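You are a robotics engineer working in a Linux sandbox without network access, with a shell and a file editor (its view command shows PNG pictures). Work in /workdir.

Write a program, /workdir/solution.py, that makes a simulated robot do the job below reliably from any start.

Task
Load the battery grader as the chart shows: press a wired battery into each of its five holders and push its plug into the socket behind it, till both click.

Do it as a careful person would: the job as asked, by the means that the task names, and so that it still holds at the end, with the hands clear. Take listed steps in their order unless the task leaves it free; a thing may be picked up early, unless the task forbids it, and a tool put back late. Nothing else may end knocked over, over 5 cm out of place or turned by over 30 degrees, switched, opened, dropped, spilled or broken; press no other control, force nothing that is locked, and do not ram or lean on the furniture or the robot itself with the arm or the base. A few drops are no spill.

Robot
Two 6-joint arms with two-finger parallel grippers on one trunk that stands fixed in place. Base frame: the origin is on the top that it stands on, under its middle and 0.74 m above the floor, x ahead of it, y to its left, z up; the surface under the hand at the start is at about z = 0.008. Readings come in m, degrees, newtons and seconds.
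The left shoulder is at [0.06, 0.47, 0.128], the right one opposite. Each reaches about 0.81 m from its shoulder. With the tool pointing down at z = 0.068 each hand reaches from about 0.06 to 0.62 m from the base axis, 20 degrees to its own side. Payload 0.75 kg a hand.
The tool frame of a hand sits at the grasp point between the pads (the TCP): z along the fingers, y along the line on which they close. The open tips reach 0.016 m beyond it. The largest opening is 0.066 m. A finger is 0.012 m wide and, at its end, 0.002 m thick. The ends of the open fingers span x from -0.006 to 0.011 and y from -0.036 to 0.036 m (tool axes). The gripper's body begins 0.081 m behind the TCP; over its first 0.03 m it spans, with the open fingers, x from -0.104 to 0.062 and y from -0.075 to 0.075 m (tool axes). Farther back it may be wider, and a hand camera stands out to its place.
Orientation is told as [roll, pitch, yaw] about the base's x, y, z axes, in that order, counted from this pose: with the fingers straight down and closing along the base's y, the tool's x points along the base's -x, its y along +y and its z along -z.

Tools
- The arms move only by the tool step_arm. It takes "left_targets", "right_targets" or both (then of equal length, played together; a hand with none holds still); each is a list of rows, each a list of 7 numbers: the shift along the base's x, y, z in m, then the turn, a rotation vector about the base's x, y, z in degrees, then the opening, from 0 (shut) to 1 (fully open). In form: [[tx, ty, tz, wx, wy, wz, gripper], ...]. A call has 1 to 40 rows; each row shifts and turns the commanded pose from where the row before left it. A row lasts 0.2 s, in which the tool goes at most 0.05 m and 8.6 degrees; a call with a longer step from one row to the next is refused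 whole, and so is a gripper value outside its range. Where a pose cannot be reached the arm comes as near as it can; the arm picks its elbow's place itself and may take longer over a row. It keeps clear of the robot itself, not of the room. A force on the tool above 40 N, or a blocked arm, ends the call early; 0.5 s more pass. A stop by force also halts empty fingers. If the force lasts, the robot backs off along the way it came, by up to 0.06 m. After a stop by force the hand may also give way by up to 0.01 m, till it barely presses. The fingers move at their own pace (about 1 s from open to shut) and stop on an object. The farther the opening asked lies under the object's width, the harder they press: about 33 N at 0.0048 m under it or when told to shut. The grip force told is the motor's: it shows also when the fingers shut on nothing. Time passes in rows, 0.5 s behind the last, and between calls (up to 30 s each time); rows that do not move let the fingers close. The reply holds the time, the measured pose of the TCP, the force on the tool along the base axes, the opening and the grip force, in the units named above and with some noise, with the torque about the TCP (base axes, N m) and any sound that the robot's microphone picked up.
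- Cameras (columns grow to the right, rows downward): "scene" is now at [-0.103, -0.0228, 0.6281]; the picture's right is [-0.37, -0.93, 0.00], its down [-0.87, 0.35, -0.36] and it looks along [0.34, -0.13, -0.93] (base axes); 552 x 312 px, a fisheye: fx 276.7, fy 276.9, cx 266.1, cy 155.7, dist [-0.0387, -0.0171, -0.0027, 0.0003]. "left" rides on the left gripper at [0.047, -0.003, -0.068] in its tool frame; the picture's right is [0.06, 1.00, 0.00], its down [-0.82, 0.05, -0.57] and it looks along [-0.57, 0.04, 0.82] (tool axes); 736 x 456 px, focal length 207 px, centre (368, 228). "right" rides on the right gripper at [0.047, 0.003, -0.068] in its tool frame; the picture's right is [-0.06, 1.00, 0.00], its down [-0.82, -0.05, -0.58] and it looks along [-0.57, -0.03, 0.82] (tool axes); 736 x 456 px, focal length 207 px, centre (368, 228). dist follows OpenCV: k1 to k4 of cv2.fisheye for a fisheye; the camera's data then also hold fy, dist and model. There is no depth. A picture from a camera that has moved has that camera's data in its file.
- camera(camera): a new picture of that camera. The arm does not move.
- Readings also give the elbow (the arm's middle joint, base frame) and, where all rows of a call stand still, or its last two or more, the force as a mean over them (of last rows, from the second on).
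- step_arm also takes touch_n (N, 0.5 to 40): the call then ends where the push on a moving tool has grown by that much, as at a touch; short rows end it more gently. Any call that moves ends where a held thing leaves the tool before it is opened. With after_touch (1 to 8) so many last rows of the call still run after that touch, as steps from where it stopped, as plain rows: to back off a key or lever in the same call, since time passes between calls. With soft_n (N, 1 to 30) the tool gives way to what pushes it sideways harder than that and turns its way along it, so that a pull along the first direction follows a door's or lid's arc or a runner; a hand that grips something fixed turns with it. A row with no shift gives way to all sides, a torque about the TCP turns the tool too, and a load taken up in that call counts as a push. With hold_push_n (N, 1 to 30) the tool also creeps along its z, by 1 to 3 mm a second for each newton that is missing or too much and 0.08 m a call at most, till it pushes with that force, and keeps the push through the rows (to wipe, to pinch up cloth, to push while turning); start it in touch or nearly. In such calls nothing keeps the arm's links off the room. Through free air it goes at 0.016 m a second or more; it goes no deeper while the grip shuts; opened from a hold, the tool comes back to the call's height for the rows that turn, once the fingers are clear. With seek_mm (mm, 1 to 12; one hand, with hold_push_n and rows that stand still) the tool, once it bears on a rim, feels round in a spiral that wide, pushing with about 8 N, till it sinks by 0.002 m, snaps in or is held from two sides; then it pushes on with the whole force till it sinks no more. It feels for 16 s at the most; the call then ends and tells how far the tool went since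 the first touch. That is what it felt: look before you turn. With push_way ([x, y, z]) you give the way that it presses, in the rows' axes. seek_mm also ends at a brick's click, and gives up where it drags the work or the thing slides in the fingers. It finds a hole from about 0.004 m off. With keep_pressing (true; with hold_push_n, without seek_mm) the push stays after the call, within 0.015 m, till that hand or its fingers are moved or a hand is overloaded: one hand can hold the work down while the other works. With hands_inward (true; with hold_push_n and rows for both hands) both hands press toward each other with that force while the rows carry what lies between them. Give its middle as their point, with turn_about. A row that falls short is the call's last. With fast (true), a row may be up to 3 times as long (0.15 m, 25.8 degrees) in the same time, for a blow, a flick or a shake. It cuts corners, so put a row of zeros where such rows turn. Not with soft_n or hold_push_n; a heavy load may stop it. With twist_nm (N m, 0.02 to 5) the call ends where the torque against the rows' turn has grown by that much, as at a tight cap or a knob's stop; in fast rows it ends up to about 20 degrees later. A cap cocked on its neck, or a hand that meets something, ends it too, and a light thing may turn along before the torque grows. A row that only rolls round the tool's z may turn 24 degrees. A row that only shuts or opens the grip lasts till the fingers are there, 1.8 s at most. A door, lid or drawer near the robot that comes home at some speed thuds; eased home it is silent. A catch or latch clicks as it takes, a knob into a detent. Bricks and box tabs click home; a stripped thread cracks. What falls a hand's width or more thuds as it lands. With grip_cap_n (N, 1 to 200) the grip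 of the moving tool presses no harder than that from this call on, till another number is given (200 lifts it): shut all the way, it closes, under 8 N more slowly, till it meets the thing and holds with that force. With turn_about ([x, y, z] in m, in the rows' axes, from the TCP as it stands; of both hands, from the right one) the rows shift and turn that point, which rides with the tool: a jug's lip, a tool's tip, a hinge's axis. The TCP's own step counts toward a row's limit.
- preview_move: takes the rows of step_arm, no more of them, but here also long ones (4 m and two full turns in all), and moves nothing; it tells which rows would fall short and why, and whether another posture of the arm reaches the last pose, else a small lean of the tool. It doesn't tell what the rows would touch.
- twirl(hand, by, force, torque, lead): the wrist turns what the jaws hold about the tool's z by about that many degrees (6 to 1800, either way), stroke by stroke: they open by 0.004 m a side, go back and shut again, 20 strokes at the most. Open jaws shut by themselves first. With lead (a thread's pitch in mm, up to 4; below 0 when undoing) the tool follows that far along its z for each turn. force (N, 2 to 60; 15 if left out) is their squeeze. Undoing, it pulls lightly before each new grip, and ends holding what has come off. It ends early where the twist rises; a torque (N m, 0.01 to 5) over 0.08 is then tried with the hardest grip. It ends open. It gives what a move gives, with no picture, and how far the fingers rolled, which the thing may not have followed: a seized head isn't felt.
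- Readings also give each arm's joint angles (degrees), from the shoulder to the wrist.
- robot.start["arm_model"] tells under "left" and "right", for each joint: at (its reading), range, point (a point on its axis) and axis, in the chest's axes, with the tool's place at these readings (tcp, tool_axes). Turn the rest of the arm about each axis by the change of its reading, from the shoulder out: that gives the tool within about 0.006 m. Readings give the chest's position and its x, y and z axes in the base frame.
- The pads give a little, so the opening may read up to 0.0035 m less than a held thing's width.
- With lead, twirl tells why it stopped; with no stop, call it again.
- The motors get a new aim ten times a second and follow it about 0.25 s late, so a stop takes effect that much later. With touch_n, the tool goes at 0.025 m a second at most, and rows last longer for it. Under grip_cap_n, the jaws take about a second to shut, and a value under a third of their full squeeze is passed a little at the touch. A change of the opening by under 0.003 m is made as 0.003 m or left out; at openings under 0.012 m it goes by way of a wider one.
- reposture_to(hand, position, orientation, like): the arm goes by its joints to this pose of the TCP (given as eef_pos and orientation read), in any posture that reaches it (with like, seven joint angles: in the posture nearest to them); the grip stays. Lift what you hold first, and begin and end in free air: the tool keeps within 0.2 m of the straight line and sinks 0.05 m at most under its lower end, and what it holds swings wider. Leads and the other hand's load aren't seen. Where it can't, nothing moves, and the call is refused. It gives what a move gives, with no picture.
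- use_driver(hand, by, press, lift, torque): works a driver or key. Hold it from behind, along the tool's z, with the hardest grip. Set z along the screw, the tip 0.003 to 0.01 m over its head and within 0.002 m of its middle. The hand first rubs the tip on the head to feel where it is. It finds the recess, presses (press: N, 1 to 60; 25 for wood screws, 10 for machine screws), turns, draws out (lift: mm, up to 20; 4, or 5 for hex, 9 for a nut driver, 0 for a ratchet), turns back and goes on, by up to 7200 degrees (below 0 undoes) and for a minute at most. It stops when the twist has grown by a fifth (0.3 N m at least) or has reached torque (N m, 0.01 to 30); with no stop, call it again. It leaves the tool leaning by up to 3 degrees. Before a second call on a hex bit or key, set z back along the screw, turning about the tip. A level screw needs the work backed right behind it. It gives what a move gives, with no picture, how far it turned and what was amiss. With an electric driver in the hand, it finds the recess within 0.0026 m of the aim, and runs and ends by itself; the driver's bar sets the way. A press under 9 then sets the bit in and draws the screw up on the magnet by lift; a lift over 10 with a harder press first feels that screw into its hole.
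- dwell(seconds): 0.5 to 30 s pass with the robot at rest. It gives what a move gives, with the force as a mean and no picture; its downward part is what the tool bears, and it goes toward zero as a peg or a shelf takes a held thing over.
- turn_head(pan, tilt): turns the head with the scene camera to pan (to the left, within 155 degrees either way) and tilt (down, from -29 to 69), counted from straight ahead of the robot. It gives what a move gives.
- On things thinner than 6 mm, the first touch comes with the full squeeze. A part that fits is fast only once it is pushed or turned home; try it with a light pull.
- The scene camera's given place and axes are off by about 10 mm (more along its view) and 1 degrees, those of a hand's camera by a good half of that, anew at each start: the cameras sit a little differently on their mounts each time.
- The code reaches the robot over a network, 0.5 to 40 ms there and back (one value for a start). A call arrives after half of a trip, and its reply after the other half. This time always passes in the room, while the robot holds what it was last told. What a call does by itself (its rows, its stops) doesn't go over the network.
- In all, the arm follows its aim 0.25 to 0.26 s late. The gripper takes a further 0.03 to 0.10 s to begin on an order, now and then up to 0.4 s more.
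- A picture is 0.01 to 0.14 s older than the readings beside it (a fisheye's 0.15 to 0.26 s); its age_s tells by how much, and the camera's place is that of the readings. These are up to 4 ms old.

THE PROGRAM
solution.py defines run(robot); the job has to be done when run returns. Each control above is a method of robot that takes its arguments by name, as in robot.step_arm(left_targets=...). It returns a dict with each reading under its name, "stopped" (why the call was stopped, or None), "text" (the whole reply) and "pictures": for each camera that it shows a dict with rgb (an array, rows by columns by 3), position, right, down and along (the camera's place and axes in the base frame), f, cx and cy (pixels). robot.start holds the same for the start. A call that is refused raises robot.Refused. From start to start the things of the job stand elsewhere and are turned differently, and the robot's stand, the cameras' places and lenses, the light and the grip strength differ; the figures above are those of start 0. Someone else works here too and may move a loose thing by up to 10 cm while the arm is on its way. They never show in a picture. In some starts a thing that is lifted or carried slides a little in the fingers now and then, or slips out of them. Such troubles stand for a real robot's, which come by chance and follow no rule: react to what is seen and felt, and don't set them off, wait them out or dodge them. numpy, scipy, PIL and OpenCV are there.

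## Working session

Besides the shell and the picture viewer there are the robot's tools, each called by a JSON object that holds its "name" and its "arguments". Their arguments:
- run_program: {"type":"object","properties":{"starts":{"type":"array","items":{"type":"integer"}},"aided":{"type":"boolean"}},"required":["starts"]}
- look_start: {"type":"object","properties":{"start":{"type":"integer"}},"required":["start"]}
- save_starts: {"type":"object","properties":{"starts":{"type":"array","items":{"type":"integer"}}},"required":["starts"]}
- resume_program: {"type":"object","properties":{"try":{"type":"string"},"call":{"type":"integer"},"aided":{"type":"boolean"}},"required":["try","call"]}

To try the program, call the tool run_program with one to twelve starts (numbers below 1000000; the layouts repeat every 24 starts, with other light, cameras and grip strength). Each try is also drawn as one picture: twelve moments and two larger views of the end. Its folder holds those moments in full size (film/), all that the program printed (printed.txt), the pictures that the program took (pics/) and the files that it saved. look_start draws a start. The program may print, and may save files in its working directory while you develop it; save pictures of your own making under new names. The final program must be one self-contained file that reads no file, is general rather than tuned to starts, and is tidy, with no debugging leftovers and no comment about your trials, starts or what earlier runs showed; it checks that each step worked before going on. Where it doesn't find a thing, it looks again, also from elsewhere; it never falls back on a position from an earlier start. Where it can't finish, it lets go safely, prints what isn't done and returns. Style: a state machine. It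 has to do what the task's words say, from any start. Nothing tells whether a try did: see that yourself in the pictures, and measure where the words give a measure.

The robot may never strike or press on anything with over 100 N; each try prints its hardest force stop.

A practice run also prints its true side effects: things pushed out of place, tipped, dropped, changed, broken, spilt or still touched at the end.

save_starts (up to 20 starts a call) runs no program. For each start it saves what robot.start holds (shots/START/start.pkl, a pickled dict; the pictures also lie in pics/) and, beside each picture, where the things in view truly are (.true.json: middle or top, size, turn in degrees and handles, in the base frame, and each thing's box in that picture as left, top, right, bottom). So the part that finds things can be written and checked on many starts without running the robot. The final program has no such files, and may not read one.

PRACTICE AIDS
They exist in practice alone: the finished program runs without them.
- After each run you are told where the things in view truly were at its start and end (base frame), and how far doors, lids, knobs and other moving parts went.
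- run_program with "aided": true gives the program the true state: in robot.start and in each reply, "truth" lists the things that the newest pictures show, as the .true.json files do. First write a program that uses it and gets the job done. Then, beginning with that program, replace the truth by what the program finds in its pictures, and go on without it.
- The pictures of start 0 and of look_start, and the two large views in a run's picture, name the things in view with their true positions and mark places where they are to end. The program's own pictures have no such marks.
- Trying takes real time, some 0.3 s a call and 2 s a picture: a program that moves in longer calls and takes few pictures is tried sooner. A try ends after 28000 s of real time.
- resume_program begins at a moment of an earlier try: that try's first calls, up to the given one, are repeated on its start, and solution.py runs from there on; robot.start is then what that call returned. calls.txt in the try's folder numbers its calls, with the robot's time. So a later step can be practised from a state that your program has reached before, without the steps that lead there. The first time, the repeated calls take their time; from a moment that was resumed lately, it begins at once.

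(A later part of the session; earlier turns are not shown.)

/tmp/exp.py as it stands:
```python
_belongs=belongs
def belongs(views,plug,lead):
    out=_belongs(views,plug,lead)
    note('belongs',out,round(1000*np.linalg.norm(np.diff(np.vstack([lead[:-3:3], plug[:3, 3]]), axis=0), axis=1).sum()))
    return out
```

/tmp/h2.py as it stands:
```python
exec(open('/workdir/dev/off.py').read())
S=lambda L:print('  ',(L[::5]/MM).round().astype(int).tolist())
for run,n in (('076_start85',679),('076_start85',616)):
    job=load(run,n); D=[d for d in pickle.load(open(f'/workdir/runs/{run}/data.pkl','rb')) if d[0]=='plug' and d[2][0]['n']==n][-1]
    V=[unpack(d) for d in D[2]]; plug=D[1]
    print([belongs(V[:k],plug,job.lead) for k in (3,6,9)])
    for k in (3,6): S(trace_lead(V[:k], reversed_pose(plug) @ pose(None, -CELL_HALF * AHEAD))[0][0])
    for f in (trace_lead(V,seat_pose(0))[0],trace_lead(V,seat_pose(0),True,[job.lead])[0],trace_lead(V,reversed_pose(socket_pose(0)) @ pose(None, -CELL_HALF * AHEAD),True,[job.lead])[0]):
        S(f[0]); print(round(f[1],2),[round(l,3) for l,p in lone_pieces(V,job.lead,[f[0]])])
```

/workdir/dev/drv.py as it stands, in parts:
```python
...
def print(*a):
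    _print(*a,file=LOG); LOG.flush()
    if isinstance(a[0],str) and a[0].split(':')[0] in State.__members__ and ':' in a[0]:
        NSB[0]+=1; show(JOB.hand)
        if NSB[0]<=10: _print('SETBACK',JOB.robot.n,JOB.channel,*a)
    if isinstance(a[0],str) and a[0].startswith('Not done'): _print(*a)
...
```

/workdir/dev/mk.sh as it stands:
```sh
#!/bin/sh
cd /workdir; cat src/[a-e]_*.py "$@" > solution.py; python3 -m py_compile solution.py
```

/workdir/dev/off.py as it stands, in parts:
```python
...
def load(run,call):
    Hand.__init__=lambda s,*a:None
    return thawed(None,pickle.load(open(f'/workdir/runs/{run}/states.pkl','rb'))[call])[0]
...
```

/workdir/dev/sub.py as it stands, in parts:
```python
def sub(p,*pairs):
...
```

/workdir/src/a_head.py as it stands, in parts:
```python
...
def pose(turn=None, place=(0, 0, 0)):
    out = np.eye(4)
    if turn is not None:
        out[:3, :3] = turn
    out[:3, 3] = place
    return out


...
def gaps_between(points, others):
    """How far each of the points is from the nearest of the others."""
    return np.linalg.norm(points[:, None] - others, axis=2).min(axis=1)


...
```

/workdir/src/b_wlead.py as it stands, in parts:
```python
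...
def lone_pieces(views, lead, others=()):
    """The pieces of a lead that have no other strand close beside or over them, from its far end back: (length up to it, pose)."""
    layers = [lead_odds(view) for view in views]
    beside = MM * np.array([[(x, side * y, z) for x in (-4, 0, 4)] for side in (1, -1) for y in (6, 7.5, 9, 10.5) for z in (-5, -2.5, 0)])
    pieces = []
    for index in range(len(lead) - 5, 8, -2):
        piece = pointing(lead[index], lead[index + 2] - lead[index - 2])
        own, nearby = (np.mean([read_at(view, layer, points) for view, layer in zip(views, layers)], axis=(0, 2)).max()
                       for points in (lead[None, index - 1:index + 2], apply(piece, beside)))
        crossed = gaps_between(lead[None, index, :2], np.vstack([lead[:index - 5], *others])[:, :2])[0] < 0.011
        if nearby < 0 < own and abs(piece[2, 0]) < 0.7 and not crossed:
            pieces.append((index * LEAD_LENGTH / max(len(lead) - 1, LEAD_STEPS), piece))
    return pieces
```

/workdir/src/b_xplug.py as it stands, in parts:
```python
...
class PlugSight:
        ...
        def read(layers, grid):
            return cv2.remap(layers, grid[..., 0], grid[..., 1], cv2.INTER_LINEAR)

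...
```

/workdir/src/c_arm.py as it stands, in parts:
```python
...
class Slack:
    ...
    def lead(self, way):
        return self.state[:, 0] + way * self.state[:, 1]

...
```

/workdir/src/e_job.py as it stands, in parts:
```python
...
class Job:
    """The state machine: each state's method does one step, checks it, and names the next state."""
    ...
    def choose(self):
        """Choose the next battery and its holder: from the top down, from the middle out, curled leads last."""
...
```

View /tmp/m.png

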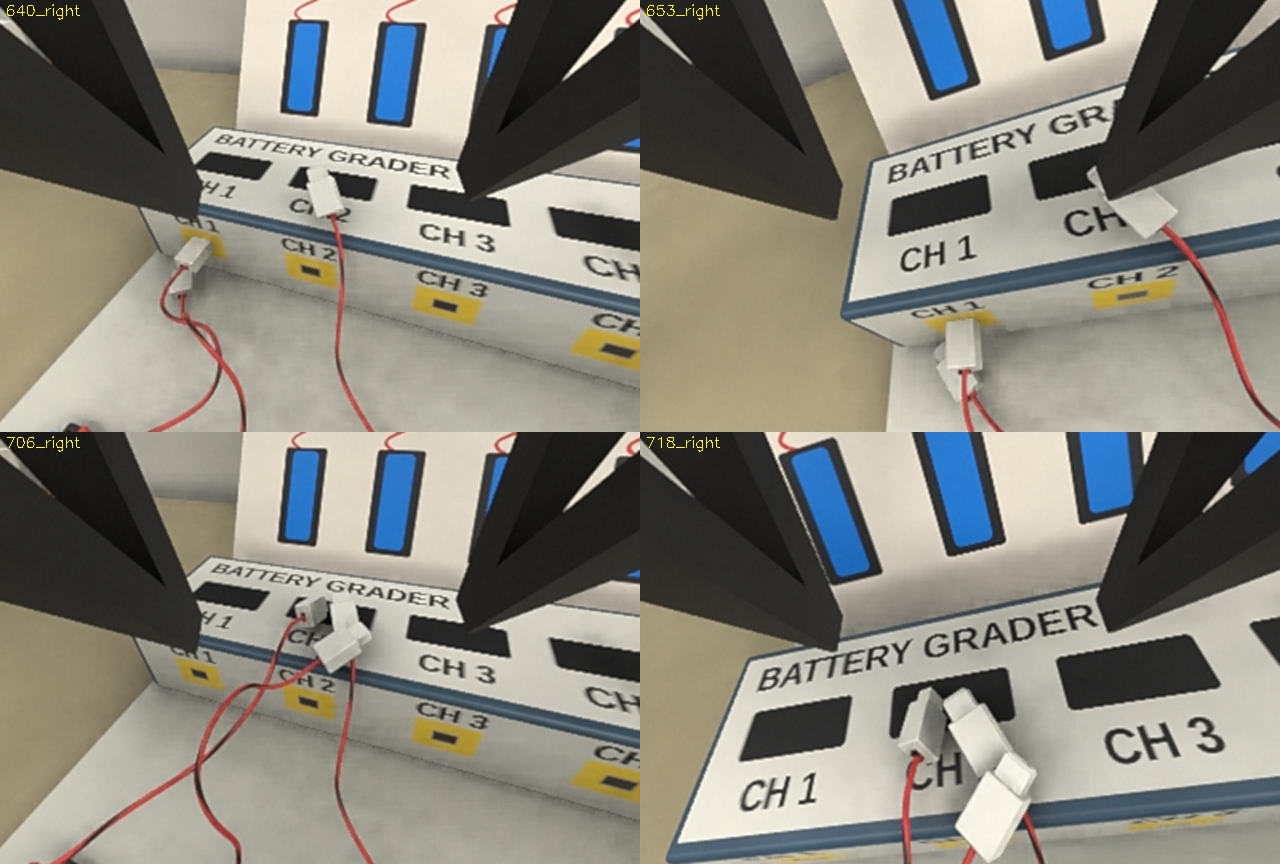

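```bash
cd /workdir; cat > /tmp/ed.py <<'E'
exec(open('/workdir/dev/sub.py').read())
sub('/workdir/src/b_wlead.py',
('''        crossed = gaps_between(lead[None, index, :2], np.vstack([lead[:index - 5], *others])[:, :2])[0] < 0.011
''','''        strands = np.vstack([lead[:index - 5], *(other[other[:, 2] > lead[index, 2] - 0.012] for other in others)])
        crossed = gaps_between(lead[None, index, :2], strands[:, :2])[0] < 0.011
'''))
E
python3 /tmp/ed.py; python3 /tmp/h2.py | grep -v "^  "; dev/mk.sh dev/x_dev.py dev/drv.py /tmp/exp.py; cat > /tmp/h3.py <<'E'
exec(open('/workdir/dev/off.py').read())
Job.take=lambda s,h:None; note=lambda *a:None
for run in ('076_start85','059_start38','066_start68','066_start55','066_start57','076_start88','076_start93','076_start90','066_start60'):
    S=pickle.load(open(f'/workdir/runs/{run}/states.pkl','rb')); ks=sorted(S); out=[]
    for i,n in enumerate(ks):
        if pickle.loads(S[n])[0] in('PICK_CELL','FETCH'):
            job=load(run,n); old=job.channel; b=job.battery; job.loose.append(b); job.bad_spots.pop()
            for x in job.loose: x.towed=run=='076_start85' and x.pose is not None and x.pose[0,3]>0
            st=job.choose(); out.append((old,job.channel,job.battery is b,st.name[0]))
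    print(run,out)
E
python3 /tmp/h3.py
```

```text
[np.False_, np.False_, np.True_]
0.49 [0.084, 0.076]
0.04 [0.092, 0.084, 0.076]
0.08 [0.092, 0.084, 0.076]
[np.True_, np.True_, np.True_]
0.46 [0.08, 0.072, 0.064, 0.056]
0.41 [0.08, 0.072, 0.064, 0.056]
0.48 [0.08, 0.072, 0.064, 0.056]
076_start85 [(3, 3, True, 'P'), (2, 2, True, 'P'), (4, 4, True, 'P'), (1, 1, True, 'F'), (1, 0, True, 'P'), (0, 0, True, 'F'), (0, 0, True, 'P')]
059_start38 [(3, 3, True, 'P'), (4, 4, True, 'P'), (1, 0, True, 'P'), (2, 2, True, 'P'), (0, 0, True, 'P')]
066_start68 [(2, 2, True, 'P'), (3, 3, True, 'P'), (1, 1, True, 'P'), (4, 4, True, 'P'), (0, 0, True, 'P')]
066_start55 [(2, 2, True, 'P'), (1, 1, True, 'P'), (3, 3, True, 'P'), (0, 0, True, 'P'), (4, 4, True, 'P')]
066_start57 [(3, 3, True, 'P'), (2, 2, True, 'P'), (1, 1, True, 'P'), (4, 4, True, 'P'), (0, 0, True, 'P')]
076_start88 [(3, 3, True, 'P'), (2, 2, True, 'P'), (1, 1, True, 'P'), (4, 4, True, 'P'), (0, 0, True, 'P')]
076_start93 [(3, 3, True, 'P'), (2, 2, True, 'P'), (4, 4, True, 'P'), (1, 1, True, 'P'), (1, 1, True, 'P'), (1, 1, True, 'P'), (0, 0, True, 'P')]
076_start90 [(3, 3, True, 'P'), (2, 2, True, 'P'), (1, 1, True, 'P'), (0, 0, True, 'P'), (4, 4, True, 'P')]
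066_start60 [(2, 2, True, 'P'), (1, 1, True, 'P'), (0, 0, True, 'P'), (3, 3, True, 'P'), (4, 4, True, 'F'), (4, 4, True, 'P')]
```

```bash
cd /workdir && ls && wc -l src/*.py solution.py && cat dev/mk.sh && ls runs | tail -5 && cat dev/drv.py && cat /tmp/exp.py && cat dev/x_dev.py
```

```text
__pycache__
bak
dev
dump.py
pics
runs
shots
solution.py
src
start0
   189 src/a_head.py
   287 src/b_vision.py
   109 src/b_wlead.py
   161 src/b_xplug.py
   453 src/c_arm.py
   825 src/e_job.py
  2103 solution.py
  4127 total
#!/bin/sh
cd /workdir; cat src/[a-e]_*.py "$@" > solution.py; python3 -m py_compile solution.py
076_start88
076_start90
076_start91
076_start93
077_start88
import copy
NSB=[0]; DATA=[]; JOB=None; SAVED={}; TRAIL=[]; STOP=None
LOG=open('log.txt','w'); _print=print
def print(*a):
    _print(*a,file=LOG); LOG.flush()
    if isinstance(a[0],str) and a[0].split(':')[0] in State.__members__ and ':' in a[0]:
        NSB[0]+=1; show(JOB.hand)
        if NSB[0]<=10: _print('SETBACK',JOB.robot.n,JOB.channel,*a)
    if isinstance(a[0],str) and a[0].startswith('Not done'): _print(*a)
def note(*a): print('   ',*a)
KEEP=('held','pinched','home','pregrasp','plug')
def keep(tag,P,views):
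    if tag in KEEP: DATA.append((tag,P,[packed(v,JOB.hand) for v in views]))
def frozen(job,state):
    d={k:v for k,v in job.__dict__.items() if k not in('robot','hands','hand','loose','seated','battery','views')}
    N=lambda b:dict(b.__dict__); d['bats']=([N(b) for b in job.loose],{k:N(b) for k,b in job.seated.items()},job.battery and N(job.battery))
    hs={}
    for s,h in job.hands.items():
        e={k:v for k,v in h.__dict__.items() if k not in('robot','chain','slack','last_fit')}
        e['reply']={k:v for k,v in h.reply.items() if k not in('pictures','truth')}
        hs[s]=(e,copy.deepcopy(h.chain.__dict__),copy.deepcopy(h.slack.__dict__))
    return pickle.dumps((state.name,d,hs,job.hand.side))
def thawed(robot,blob):
    name,d,hs,side=pickle.loads(blob); job=Job(robot); lo,se,ba=d.pop('bats'); job.__dict__.update(d); job.hands={}
    def B(e): b=Battery(e['spot'],e['side']); b.__dict__.update(e); return b
    job.loose=[B(e) for e in lo]; job.seated={k:B(e) for k,e in se.items()}; job.battery=ba and B(ba)
    for s,(e,c,k) in hs.items():
        h=Hand.__new__(Hand); h.__dict__.update(e); h.robot=robot; h.chain=Chain.__new__(Chain); h.chain.__dict__.update(c); h.slack=Slack(); h.slack.__dict__.update(k); job.hands[s]=h
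    job.hand=job.hands[side]; return job,State[name]
def run(robot):
    global JOB
    if 'RESUME' in globals():
        Hand.__init__=lambda s,*a:None
        JOB,state=thawed(Logged(robot,RESUME[0]),zlib.decompress(base64.b64decode(RESUME[1])))
    else: JOB,state=Job(Logged(robot)),State.FIND_GRADER
    job=JOB
    try:
        while state:
            print(state.name,job.robot.n,job.hand.side,job.channel); SAVED[job.robot.n]=frozen(job,state)
            if STOP and STOP(job,state): break
            state=job.step(state)
    finally: pickle.dump(DATA,open('data.pkl','wb')); pickle.dump(SAVED,open('states.pkl','wb')); _print('seated',sorted(job.seated),'plugged',job.plugged,'MB',__import__('resource').getrusage(0).ru_maxrss//1024)
_relax=Hand.relax
def relax(s):
    if TRAIL: note(' '.join(TRAIL)); TRAIL.clear()
    _relax(s)
Hand.relax=relax
_belongs=belongs
def belongs(views,plug,lead):
    out=_belongs(views,plug,lead)
    note('belongs',out,round(1000*np.linalg.norm(np.diff(np.vstack([lead[:-3:3], plug[:3, 3]]), axis=0), axis=1).sum()))
    return out
import pickle,traceback,base64,zlib,time
np.set_printoptions(suppress=True,precision=4,linewidth=170)
class Logged:
    """dev: counts every call"""
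    def __init__(s,robot,n=0): s.r=robot; s.start=robot.start; s.Refused=robot.Refused; s.n=n; s.last=robot.start; s.truth={}
    def __getattr__(s,name):
        f=getattr(s.r,name)
        def call(**k):
            out=f(**k); s.n+=1; s.last=out
            if name=='preview_move' and 'every row' not in out['text']: print('   preview',out['text'][:150])
            if name=='step_arm' and (out['stopped'] or 'out of reach' in out['text'] or 'heard' in out['text']):
                print('   [%d]'%s.n,[l[:160] for l in out['text'].split('\n') if l.startswith(('heard','stopped')) or 'out of reach' in l])
            return out
        return call
def show(h,tag=''):
    T=h.tool(); print('  ',tag,h.side,'tip',(h.tip()/MM).round(1),'rot',(rotvec(T[:3,:3]@np.diag([-1.,1,-1]))/DEG).round(1),'F',h.force().round(1),'w',h.value('width'),'g',h.value('grasp_force'),'n',h.robot.n)
def pp(P): return '%s %s'%((P[:3,3]/MM).round(1),Rotation.from_matrix(P[:3,:3]).as_euler('ZYX',degrees=True).round(1))
def truth(h,name):
    return [dict(t,w=apply(h.stand,t['centre'])) for t in h.robot.last.get('truth',[]) if name in t['name']]
def packed(v,h): return dict(camera=v.camera,jpg=cv2.imencode('.jpg',v.rgb.astype(np.uint8),[1,98,cv2.IMWRITE_JPEG_SAMPLING_FACTOR,cv2.IMWRITE_JPEG_SAMPLING_FACTOR_444])[1].tobytes(),focal=v.focal,centre=v.centre,tool=h.tool(),width=h.value('width'),mount=h.mount,side=h.side,stand=h.stand,n=h.robot.n,truth=h.robot.last.get('truth'))
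def near_truth(h,name,p):
    T=[t for t in truth(h,name) if np.linalg.norm(t['w']-p)<0.03]
    return min(T,key=lambda t:np.linalg.norm(t['w']-p)) if T else None
def trail(h,target,point,way,force):
    p=apply(h.tool(),point); out='%d:(%.1f %.1f %.1f|%.0f)'%(force@way,*((p-apply(target,point))/MM),-h.force()@way)
    t=near_truth(h,'wired battery',p) if way[2] else None
    return out+('[%.1f %.1f %.1f]'%tuple((t['w']-apply(target,point))/MM) if t else '')
```

{"name": "run_program", "arguments": {"starts": [109,86,112,108,107,103,81,92,73]}}

```text
start 109: the program ran to its end; ended at 934 s after 868 calls; force stops 0; side effects: none; picture: runs/078_start109/film.png
truly, at the start (base frame, m): red battery lead middle [0.325, 0.328, 0.003]; wired battery middle [0.227, 0.312, 0.009], turned -85.0 degrees; white lead plug middle [0.405, 0.328, 0.004], turned -85.0 degrees; red battery lead middle [0.262, 0.194, 0.004]; wired battery middle [0.258, 0.17, 0.009], turned 101.0 degrees; white lead plug middle [0.301, 0.232, 0.005], turned -83.0 degrees; red battery lead middle [0.246, 0.161, 0.021]; wired battery middle [0.185, 0.209, 0.009], turned -148.0 degrees; white lead plug middle [0.308, 0.154, 0.005], turned -113.0 degrees; red battery lead middle [0.25, -0.311, 0.003]; wired battery middle [0.153, -0.287, 0.009], turned -99.0 degrees; white lead plug middle [0.331, -0.314, 0.004], turned -99.0 degrees; red battery lead middle [0.302, -0.426, 0.003]; wired battery middle [0.213, -0.472, 0.009], turned -67.0 degrees; white lead plug middle [0.379, -0.403, 0.004], turned -67.0 degrees; loading chart middle [0.604, -0.106, 0.133], turned -90.0 degrees
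truly, at the end (base frame, m): red battery lead middle [0.354, -0.064, 0.02]; wired battery middle [0.28, -0.08, 0.021], turned -90.0 degrees; white lead plug middle [0.4, -0.08, 0.034], turned -90.0 degrees; red battery lead middle [0.346, -0.035, 0.027]; wired battery middle [0.281, -0.014, 0.021], turned -90.0 degrees; white lead plug middle [0.4, -0.014, 0.034], turned -90.0 degrees; red battery lead middle [0.345, 0.049, 0.042]; wired battery middle [0.281, 0.052, 0.021], turned -90.0 degrees; white lead plug middle [0.4, 0.052, 0.035], turned -90.0 degrees; red battery lead middle [0.352, -0.164, 0.022]; wired battery middle [0.281, -0.146, 0.021], turned -90.0 degrees; white lead plug middle [0.4, -0.146, 0.034], turned -90.0 degrees; red battery lead middle [0.355, -0.197, 0.021]; wired battery middle [0.28, -0.212, 0.021], turned -90.0 degrees; white lead plug middle [0.4, -0.212, 0.034], turned -90.0 degrees
SETBACK 456 0 PICK_PLUG: the plug is no longer where it was
seated [0, 1, 2, 3, 4] plugged {0, 1, 2, 3, 4} MB 243

start 86: the program ran to its end; ended at 803 s after 762 calls; force stops 0; side effects: none; picture: runs/078_start86/film.png
truly, at the start (base frame, m): red battery lead middle [0.306, 0.42, 0.003]; wired battery middle [0.23, 0.389, 0.009], turned -75.0 degrees; white lead plug middle [0.36, 0.391, 0.004], turned -119.0 degrees; red battery lead middle [0.206, 0.241, 0.003]; wired battery middle [0.108, 0.261, 0.009], turned -96.0 degrees; white lead plug middle [0.287, 0.242, 0.005], turned -97.0 degrees; red battery lead middle [0.304, 0.235, 0.005]; wired battery middle [0.229, 0.239, 0.011], turned -102.0 degrees; white lead plug middle [0.36, 0.237, 0.004], turned -69.0 degrees; red battery lead middle [0.301,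 -0.339, 0.003]; wired battery middle [0.215, -0.288, 0.009], turned -115.0 degrees; white lead plug middle [0.377, -0.365, 0.004], turned -115.0 degrees; red battery lead middle [0.29, -0.453, 0.003]; wired battery middle [0.204, -0.503, 0.009], turned -65.0 degrees; white lead plug middle [0.366, -0.426, 0.004], turned -65.0 degrees; loading chart middle [0.601, -0.126, 0.133], turned -90.0 degrees
truly, at the end (base frame, m): red battery lead middle [0.35, 0.005, 0.025]; wired battery middle [0.279, -0.014, 0.021], turned -90.0 degrees; white lead plug middle [0.4, -0.014, 0.034], turned -90.0 degrees; red battery lead middle [0.355, -0.095, 0.021]; wired battery middle [0.281, -0.08, 0.021], turned -90.0 degrees; white lead plug middle [0.4, -0.08, 0.034], turned -90.0 degrees; red battery lead middle [0.352, 0.062, 0.022]; wired battery middle [0.28, 0.052, 0.021], turned -90.0 degrees; white lead plug middle [0.4, 0.052, 0.034], turned -89.0 degrees; red battery lead middle [0.351, -0.164, 0.023]; wired battery middle [0.28, -0.146, 0.021], turned -90.0 degrees; white lead plug middle [0.4, -0.146, 0.034], turned -91.0 degrees; red battery lead middle [0.354, -0.197, 0.021]; wired battery middle [0.279, -0.212, 0.021], turned -90.0 degrees; white lead plug middle [0.4, -0.212, 0.034], turned -90.0 degrees
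seated [0, 1, 2, 3, 4] plugged {0, 1, 2, 3, 4} MB 268

start 112: the program ran to its end; ended at 994 s after 931 calls; force stops 0; side effects: none; picture: runs/078_start112/film.png
truly, at the start (base frame, m): red battery lead middle [0.248, 0.295, 0.003]; wired battery middle [0.153, 0.265, 0.009], turned -76.0 degrees; white lead plug middle [0.327, 0.308, 0.004], turned -76.0 degrees; red battery lead middle [0.454, 0.193, 0.003]; wired battery middle [0.372, 0.251, 0.009], turned -120.0 degrees; white lead plug middle [0.527, 0.161, 0.004], turned -120.0 degrees; red battery lead middle [0.283, 0.21, 0.006]; wired battery middle [0.235, 0.209, 0.009], turned 10.0 degrees; white lead plug middle [0.35, 0.161, 0.004], turned -116.0 degrees; red battery lead middle [0.331, -0.328, 0.003]; wired battery middle [0.231, -0.318, 0.009], turned -91.0 degrees; white lead plug middle [0.411, -0.32, 0.004], turned -91.0 degrees; red battery lead middle [0.332, -0.438, 0.003]; wired battery middle [0.232, -0.445, 0.009], turned -91.0 degrees; loading chart middle [0.653, -0.1, 0.133], turned -90.0 degrees
truly, at the end (base frame, m): red battery lead middle [0.401, 0.002, 0.023]; wired battery middle [0.33, -0.014, 0.021], turned -90.0 degrees; white lead plug middle [0.45, -0.014, 0.034], turned -90.0 degrees; red battery lead middle [0.404, -0.096, 0.021]; wired battery middle [0.331, -0.08, 0.022], turned -90.0 degrees; white lead plug middle [0.45, -0.08, 0.034], turned -90.0 degrees; red battery lead middle [0.394, 0.059, 0.032]; wired battery middle [0.331, 0.052, 0.021], turned 88.0 degrees; white lead plug middle [0.45, 0.052, 0.034], turned -89.0 degrees; red battery lead middle [0.401, -0.164, 0.022]; wired battery middle [0.33, -0.146, 0.021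], turned -90.0 degrees; white lead plug middle [0.45, -0.146, 0.034], turned -90.0 degrees; red battery lead middle [0.405, -0.197, 0.021]; wired battery middle [0.331, -0.212, 0.021], turned -90.0 degrees; white lead plug middle [0.45, -0.212, 0.034], turned -90.0 degrees
SETBACK 227 4 PICK_CELL: the fingers do not get around it
seated [0, 1, 2, 3, 4] plugged {0, 1, 2, 3, 4} MB 272

start 108: the program ran to its end; ended at 1052 s after 978 calls; force stops 0; side effects: none; picture: runs/078_start108/film.png
truly, at the start (base frame, m): red battery lead middle [0.242, 0.383, 0.003]; wired battery middle [0.15, 0.343, 0.009], turned -70.0 degrees; white lead plug middle [0.319, 0.404, 0.004], turned -70.0 degrees; red battery lead middle [0.366, 0.315, 0.003]; wired battery middle [0.267, 0.325, 0.009], turned -90.0 degrees; white lead plug middle [0.446, 0.324, 0.004], turned -90.0 degrees; red battery lead middle [0.417, 0.21, 0.003]; wired battery middle [0.318, 0.196, 0.009], turned -86.0 degrees; white lead plug middle [0.497, 0.207, 0.004], turned -86.0 degrees; red battery lead middle [0.286, -0.234, 0.004]; wired battery middle [0.274, -0.222, 0.01], turned 45.0 degrees; white lead plug middle [0.356, -0.257, 0.004], turned -63.0 degrees; red battery lead middle [0.294, -0.392, 0.003]; wired battery middle [0.205, -0.438, 0.009], turned -68.0 degrees; white lead plug middle [0.371, -0.371, 0.004], turned -68.0 degrees; loading chart middle [0.66, -0.034, 0.133], turned -90.0 degrees
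truly, at the end (base frame, m): red battery lead middle [0.402, 0.117, 0.022]; wired battery middle [0.33, 0.102, 0.022], turned -90.0 degrees; white lead plug middle [0.45, 0.102, 0.034], turned -89.0 degrees; red battery lead middle [0.405, 0.021, 0.021]; wired battery middle [0.33, 0.036, 0.021], turned -90.0 degrees; white lead plug middle [0.45, 0.036, 0.034], turned -90.0 degrees; red battery lead middle [0.4, -0.013, 0.022]; wired battery middle [0.329, -0.03, 0.021], turned -90.0 degrees; white lead plug middle [0.45, -0.03, 0.034], turned -90.0 degrees; red battery lead middle [0.39, -0.17, 0.035]; wired battery middle [0.33, -0.162, 0.022], turned 90.0 degrees; white lead plug middle [0.45, -0.162, 0.034], turned 90.0 degrees; red battery lead middle [0.4, -0.079, 0.027]; wired battery middle [0.33, -0.096, 0.021], turned -90.0 degrees; white lead plug middle [0.45, -0.096, 0.034], turned -90.0 degrees
SETBACK 193 0 PICK_CELL: the way to the battery is blocked
SETBACK 465 4 TOUCH_PANEL: the plug does not click into its socket
seated [0, 1, 2, 3, 4] plugged {0, 1, 2, 3, 4} MB 288

start 107: the program ran to its end; ended at 820 s after 783 calls; force stops 0; side effects: none; picture: runs/078_start107/film.png
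truly, at the start (base frame, m): red battery lead middle [0.215, 0.314, 0.003]; wired battery middle [0.116, 0.302, 0.009], turned -87.0 degrees; white lead plug middle [0.295, 0.312, 0.004], turned -87.0 degrees; red battery lead middle [0.219, 0.253, 0.003]; wired battery middle [0.119, 0.265, 0.009], turned -92.0 degrees; white lead plug middle [0.298, 0.259, 0.004], turned -92.0 degrees; red battery lead middle [0.227, 0.168, 0.003]; wired battery middle [0.13, 0.144, 0.009], turned -81.0 degrees; white lead plug middle [0.307, 0.174, 0.004], turned -81.0 degrees; red battery lead middle [0.42, -0.376, 0.003]; wired battery middle [0.344, -0.31, 0.009], turned -125.0 degrees; red battery lead middle [0.261, -0.435, 0.003]; wired battery middle [0.175, -0.383, 0.009], turned -126.0 degrees; white lead plug middle [0.32, -0.488, 0.004], turned -126.0 degrees; loading chart middle [0.617, -0.156, 0.133], turned -92.0 degrees
truly, at the end (base frame, m): red battery lead middle [0.351, 0.068, 0.021]; wired battery middle [0.278, 0.052, 0.021], turned -90.0 degrees; white lead plug middle [0.4, 0.052, 0.034], turned -89.0 degrees; red battery lead middle [0.355, -0.029, 0.021]; wired battery middle [0.28, -0.014, 0.021], turned -90.0 degrees; white lead plug middle [0.4, -0.014, 0.034], turned -90.0 degrees; red battery lead middle [0.351, -0.063, 0.021]; wired battery middle [0.28, -0.08, 0.021], turned -90.0 degrees; white lead plug middle [0.4, -0.08, 0.034], turned -91.0 degrees; red battery lead middle [0.351, -0.164, 0.022]; wired battery middle [0.28, -0.146, 0.021], turned -90.0 degrees; white lead plug middle [0.4, -0.146, 0.034], turned -91.0 degrees; red battery lead middle [0.354, -0.196, 0.02]; wired battery middle [0.281, -0.212, 0.021], turned -90.0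 degrees; white lead plug middle [0.4, -0.212, 0.034], turned -90.0 degrees
seated [0, 1, 2, 3, 4] plugged {0, 1, 2, 3, 4} MB 279

start 103: the program ran to its end; ended at 767 s after 728 calls; force stops 0; side effects: none; picture: runs/078_start103/film.png
truly, at the start (base frame, m): red battery lead middle [0.309, 0.29, 0.003]; wired battery middle [0.209, 0.295, 0.009], turned -97.0 degrees; white lead plug middle [0.387, 0.273, 0.004], turned -97.0 degrees; red battery lead middle [0.117, 0.201, 0.003]; wired battery middle [0.019, 0.219, 0.009], turned -95.0 degrees; white lead plug middle [0.197, 0.203, 0.004], turned -95.0 degrees; red battery lead middle [0.17, 0.16, 0.003]; wired battery middle [0.069, 0.159, 0.009], turned -94.0 degrees; white lead plug middle [0.248, 0.146, 0.004], turned -94.0 degrees; wired battery middle [0.123, -0.273, 0.009], turned 95.0 degrees; red battery lead middle [0.327, -0.385, 0.003]; wired battery middle [0.228, -0.4, 0.009], turned -86.0 degrees; white lead plug middle [0.407, -0.389, 0.004], turned -86.0 degrees; loading chart middle [0.506, -0.09, 0.133], turned -91.0 degrees
truly, at the end (base frame, m): red battery lead middle [0.252, 0.068, 0.021]; wired battery middle [0.181, 0.052, 0.021], turned -90.0 degrees; white lead plug middle [0.3, 0.052, 0.034], turned -90.0 degrees; red battery lead middle [0.256, -0.029, 0.021]; wired battery middle [0.181, -0.014, 0.021], turned -90.0 degrees; white lead plug middle [0.3, -0.014, 0.034], turned -90.0 degrees; red battery lead middle [0.252, -0.063, 0.022]; wired battery middle [0.181, -0.08, 0.021], turned -90.0 degrees; white lead plug middle [0.3, -0.08, 0.034], turned -90.0 degrees; red battery lead middle [0.243, -0.195, 0.021]; wired battery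 middle [0.18, -0.212, 0.021], turned -90.0 degrees; white lead plug middle [0.3, -0.212, 0.034], turned -90.0 degrees; red battery lead middle [0.256, -0.132, 0.022]; wired battery middle [0.181, -0.146, 0.021], turned -90.0 degrees; white lead plug middle [0.3, -0.146, 0.034], turned -90.0 degrees; lanyard box middle [0.55, 0.66, 0.038], turned -92.0 degrees
seated [0, 1, 2, 3, 4] plugged {0, 1, 2, 3, 4} MB 257

start 81: the program ran to its end; ended at 745 s after 723 calls; force stops 0; side effects: none; picture: runs/078_start81/film.png
truly, at the start (base frame, m): red battery lead middle [0.38, 0.262, 0.006]; wired battery middle [0.285, 0.301, 0.009], turned -105.0 degrees; white lead plug middle [0.454, 0.225, 0.004], turned -113.0 degrees; red battery lead middle [0.353, 0.264, 0.003]; wired battery middle [0.256, 0.24, 0.009], turned -71.0 degrees; white lead plug middle [0.425, 0.3, 0.004], turned -71.0 degrees; red battery lead middle [0.232, 0.204, 0.005]; wired battery middle [0.175, 0.156, 0.009], turned 8.0 degrees; white lead plug middle [0.315, 0.208, 0.004], turned -85.0 degrees; red battery lead middle [0.21, -0.311, 0.003]; wired battery middle [0.121, -0.265, 0.009], turned -112.0 degrees; white lead plug middle [0.287, -0.332, 0.004], turned -112.0 degrees; red battery lead middle [0.367, -0.399, 0.003]; wired battery middle [0.293, -0.467, 0.009], turned -53.0 degrees; white lead plug middle [0.436, -0.358, 0.004], turned -53.0 degrees; loading chart middle [0.608, -0.043, 0.133], turned -90.0 degrees
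truly, at the end (base frame, m): red battery lead middle [0.353, -0.071, 0.023]; wired battery middle [0.28, -0.08, 0.021], turned -90.0 degrees; white lead plug middle [0.4, -0.08, 0.034], turned -90.0 degrees; red battery lead middle [0.355, -0.029, 0.021]; wired battery middle [0.281, -0.014, 0.021], turned -90.0 degrees; white lead plug middle [0.4, -0.014, 0.034], turned -90.0 degrees; red battery lead middle [0.346, 0.05, 0.022]; wired battery middle [0.281, 0.052, 0.021], turned -90.0 degrees; white lead plug middle [0.4, 0.052, 0.034], turned -90.0 degrees; red battery lead middle [0.352, -0.164, 0.022]; wired battery middle [0.281, -0.146, 0.021], turned -90.0 degrees; white lead plug middle [0.4, -0.146, 0.034], turned -90.0 degrees; red battery lead middle [0.356, -0.198, 0.022]; wired battery middle [0.281, -0.212, 0.021], turned -90.0 degrees; white lead plug middle [0.4, -0.212, 0.034], turned -90.0 degrees
seated [0, 1, 2, 3, 4] plugged {0, 1, 2, 3, 4} MB 229

start 92: the program ran to its end; ended at 848 s after 791 calls; force stops 0; side effects: none; picture: runs/078_start92/film.png
truly, at the start (base frame, m): red battery lead middle [0.405, 0.294, 0.003]; wired battery middle [0.306, 0.309, 0.009], turned -103.0 degrees; white lead plug middle [0.481, 0.269, 0.004], turned -103.0 degrees; red battery lead middle [0.202, 0.114, 0.003]; wired battery middle [0.102, 0.12, 0.009], turned -88.0 degrees; white lead plug middle [0.281, 0.126, 0.004], turned -88.0 degrees; red battery lead middle [0.298, 0.242, 0.003]; wired battery middle [0.23, 0.239, 0.009], turned -120.0 degrees; white lead plug middle [0.36, 0.238, 0.004], turned -86.0 degrees; red battery lead middle [0.348, -0.39, 0.003]; wired battery middle [0.251, -0.367, 0.009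], turned -98.0 degrees; white lead plug middle [0.428, -0.392, 0.004], turned -98.0 degrees; red battery lead middle [0.28, -0.382, 0.008]; wired battery middle [0.185, -0.386, 0.009], turned -122.0 degrees; white lead plug middle [0.359, -0.357, 0.004], turned -90.0 degrees; loading chart middle [0.614, -0.073, 0.133], turned -89.0 degrees
truly, at the end (base frame, m): red battery lead middle [0.353, 0.002, 0.021]; wired battery middle [0.281, -0.014, 0.021], turned -90.0 degrees; white lead plug middle [0.4, -0.014, 0.034], turned -90.0 degrees; red battery lead middle [0.355, -0.096, 0.021]; wired battery middle [0.281, -0.08, 0.021], turned -90.0 degrees; white lead plug middle [0.4, -0.08, 0.034], turned -90.0 degrees; red battery lead middle [0.35, 0.071, 0.026]; wired battery middle [0.28, 0.052, 0.021], turned -90.0 degrees; white lead plug middle [0.4, 0.052, 0.034], turned -90.0 degrees; red battery lead middle [0.353, -0.163, 0.021]; wired battery middle [0.279, -0.146, 0.021], turned -90.0 degrees; white lead plug middle [0.4, -0.146, 0.034], turned -90.0 degrees; red battery lead middle [0.349, -0.2, 0.026]; wired battery middle [0.28, -0.212, 0.021], turned -90.0 degrees; white lead plug middle [0.4, -0.212, 0.034], turned -90.0 degrees
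seated [0, 1, 2, 3, 4] plugged {0, 1, 2, 3, 4} MB 276

start 73: the program ran to its end; ended at 961 s after 936 calls; force stops 0; side effects: none; picture: runs/078_start73/film.png
truly, at the start (base frame, m): red battery lead middle [0.389, 0.429, 0.003]; wired battery middle [0.289, 0.429, 0.009], turned -94.0 degrees; red battery lead middle [0.316, 0.286, 0.003]; wired battery middle [0.22, 0.315, 0.009], turned -101.0 degrees; white lead plug middle [0.396, 0.279, 0.004], turned -101.0 degrees; red battery lead middle [0.411, 0.226, 0.003]; wired battery middle [0.312, 0.21, 0.009], turned -86.0 degrees; white lead plug middle [0.491, 0.223, 0.004], turned -86.0 degrees; red battery lead middle [0.284, -0.231, 0.008]; wired battery middle [0.274, -0.221, 0.009], turned 53.0 degrees; white lead plug middle [0.359, -0.251, 0.004], turned -95.0 degrees; red battery lead middle [0.307, -0.393, 0.003]; wired battery middle [0.22, -0.444, 0.009], turned -65.0 degrees; white lead plug middle [0.382, -0.368, 0.004], turned -65.0 degrees; loading chart middle [0.656, -0.014, 0.133], turned -89.0 degrees
truly, at the end (base frame, m): red battery lead middle [0.401, 0.119, 0.021]; wired battery middle [0.33, 0.102, 0.021], turned -90.0 degrees; white lead plug middle [0.45, 0.102, 0.034], turned -90.0 degrees; red battery lead middle [0.406, 0.021, 0.021]; wired battery middle [0.331, 0.036, 0.021], turned -90.0 degrees; white lead plug middle [0.45, 0.036, 0.034], turned -90.0 degrees; red battery lead middle [0.402, -0.013, 0.021]; wired battery middle [0.331, -0.03, 0.021], turned -90.0 degrees; white lead plug middle [0.45, -0.03, 0.034], turned -90.0 degrees; red battery lead middle [0.397, -0.182, 0.027]; wired battery middle [0.329, -0.162, 0.021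], turned 90.0 degrees; white lead plug middle [0.45, -0.162, 0.034], turned 90.0 degrees; red battery lead middle [0.404, -0.081, 0.021]; wired battery middle [0.329, -0.096, 0.021], turned -90.0 degrees; white lead plug middle [0.45, -0.096, 0.034], turned -90.0 degrees
SETBACK 491 4 TOUCH_PANEL: the plug does not click into its socket
seated [0, 1, 2, 3, 4] plugged {0, 1, 2, 3, 4} MB 274
```

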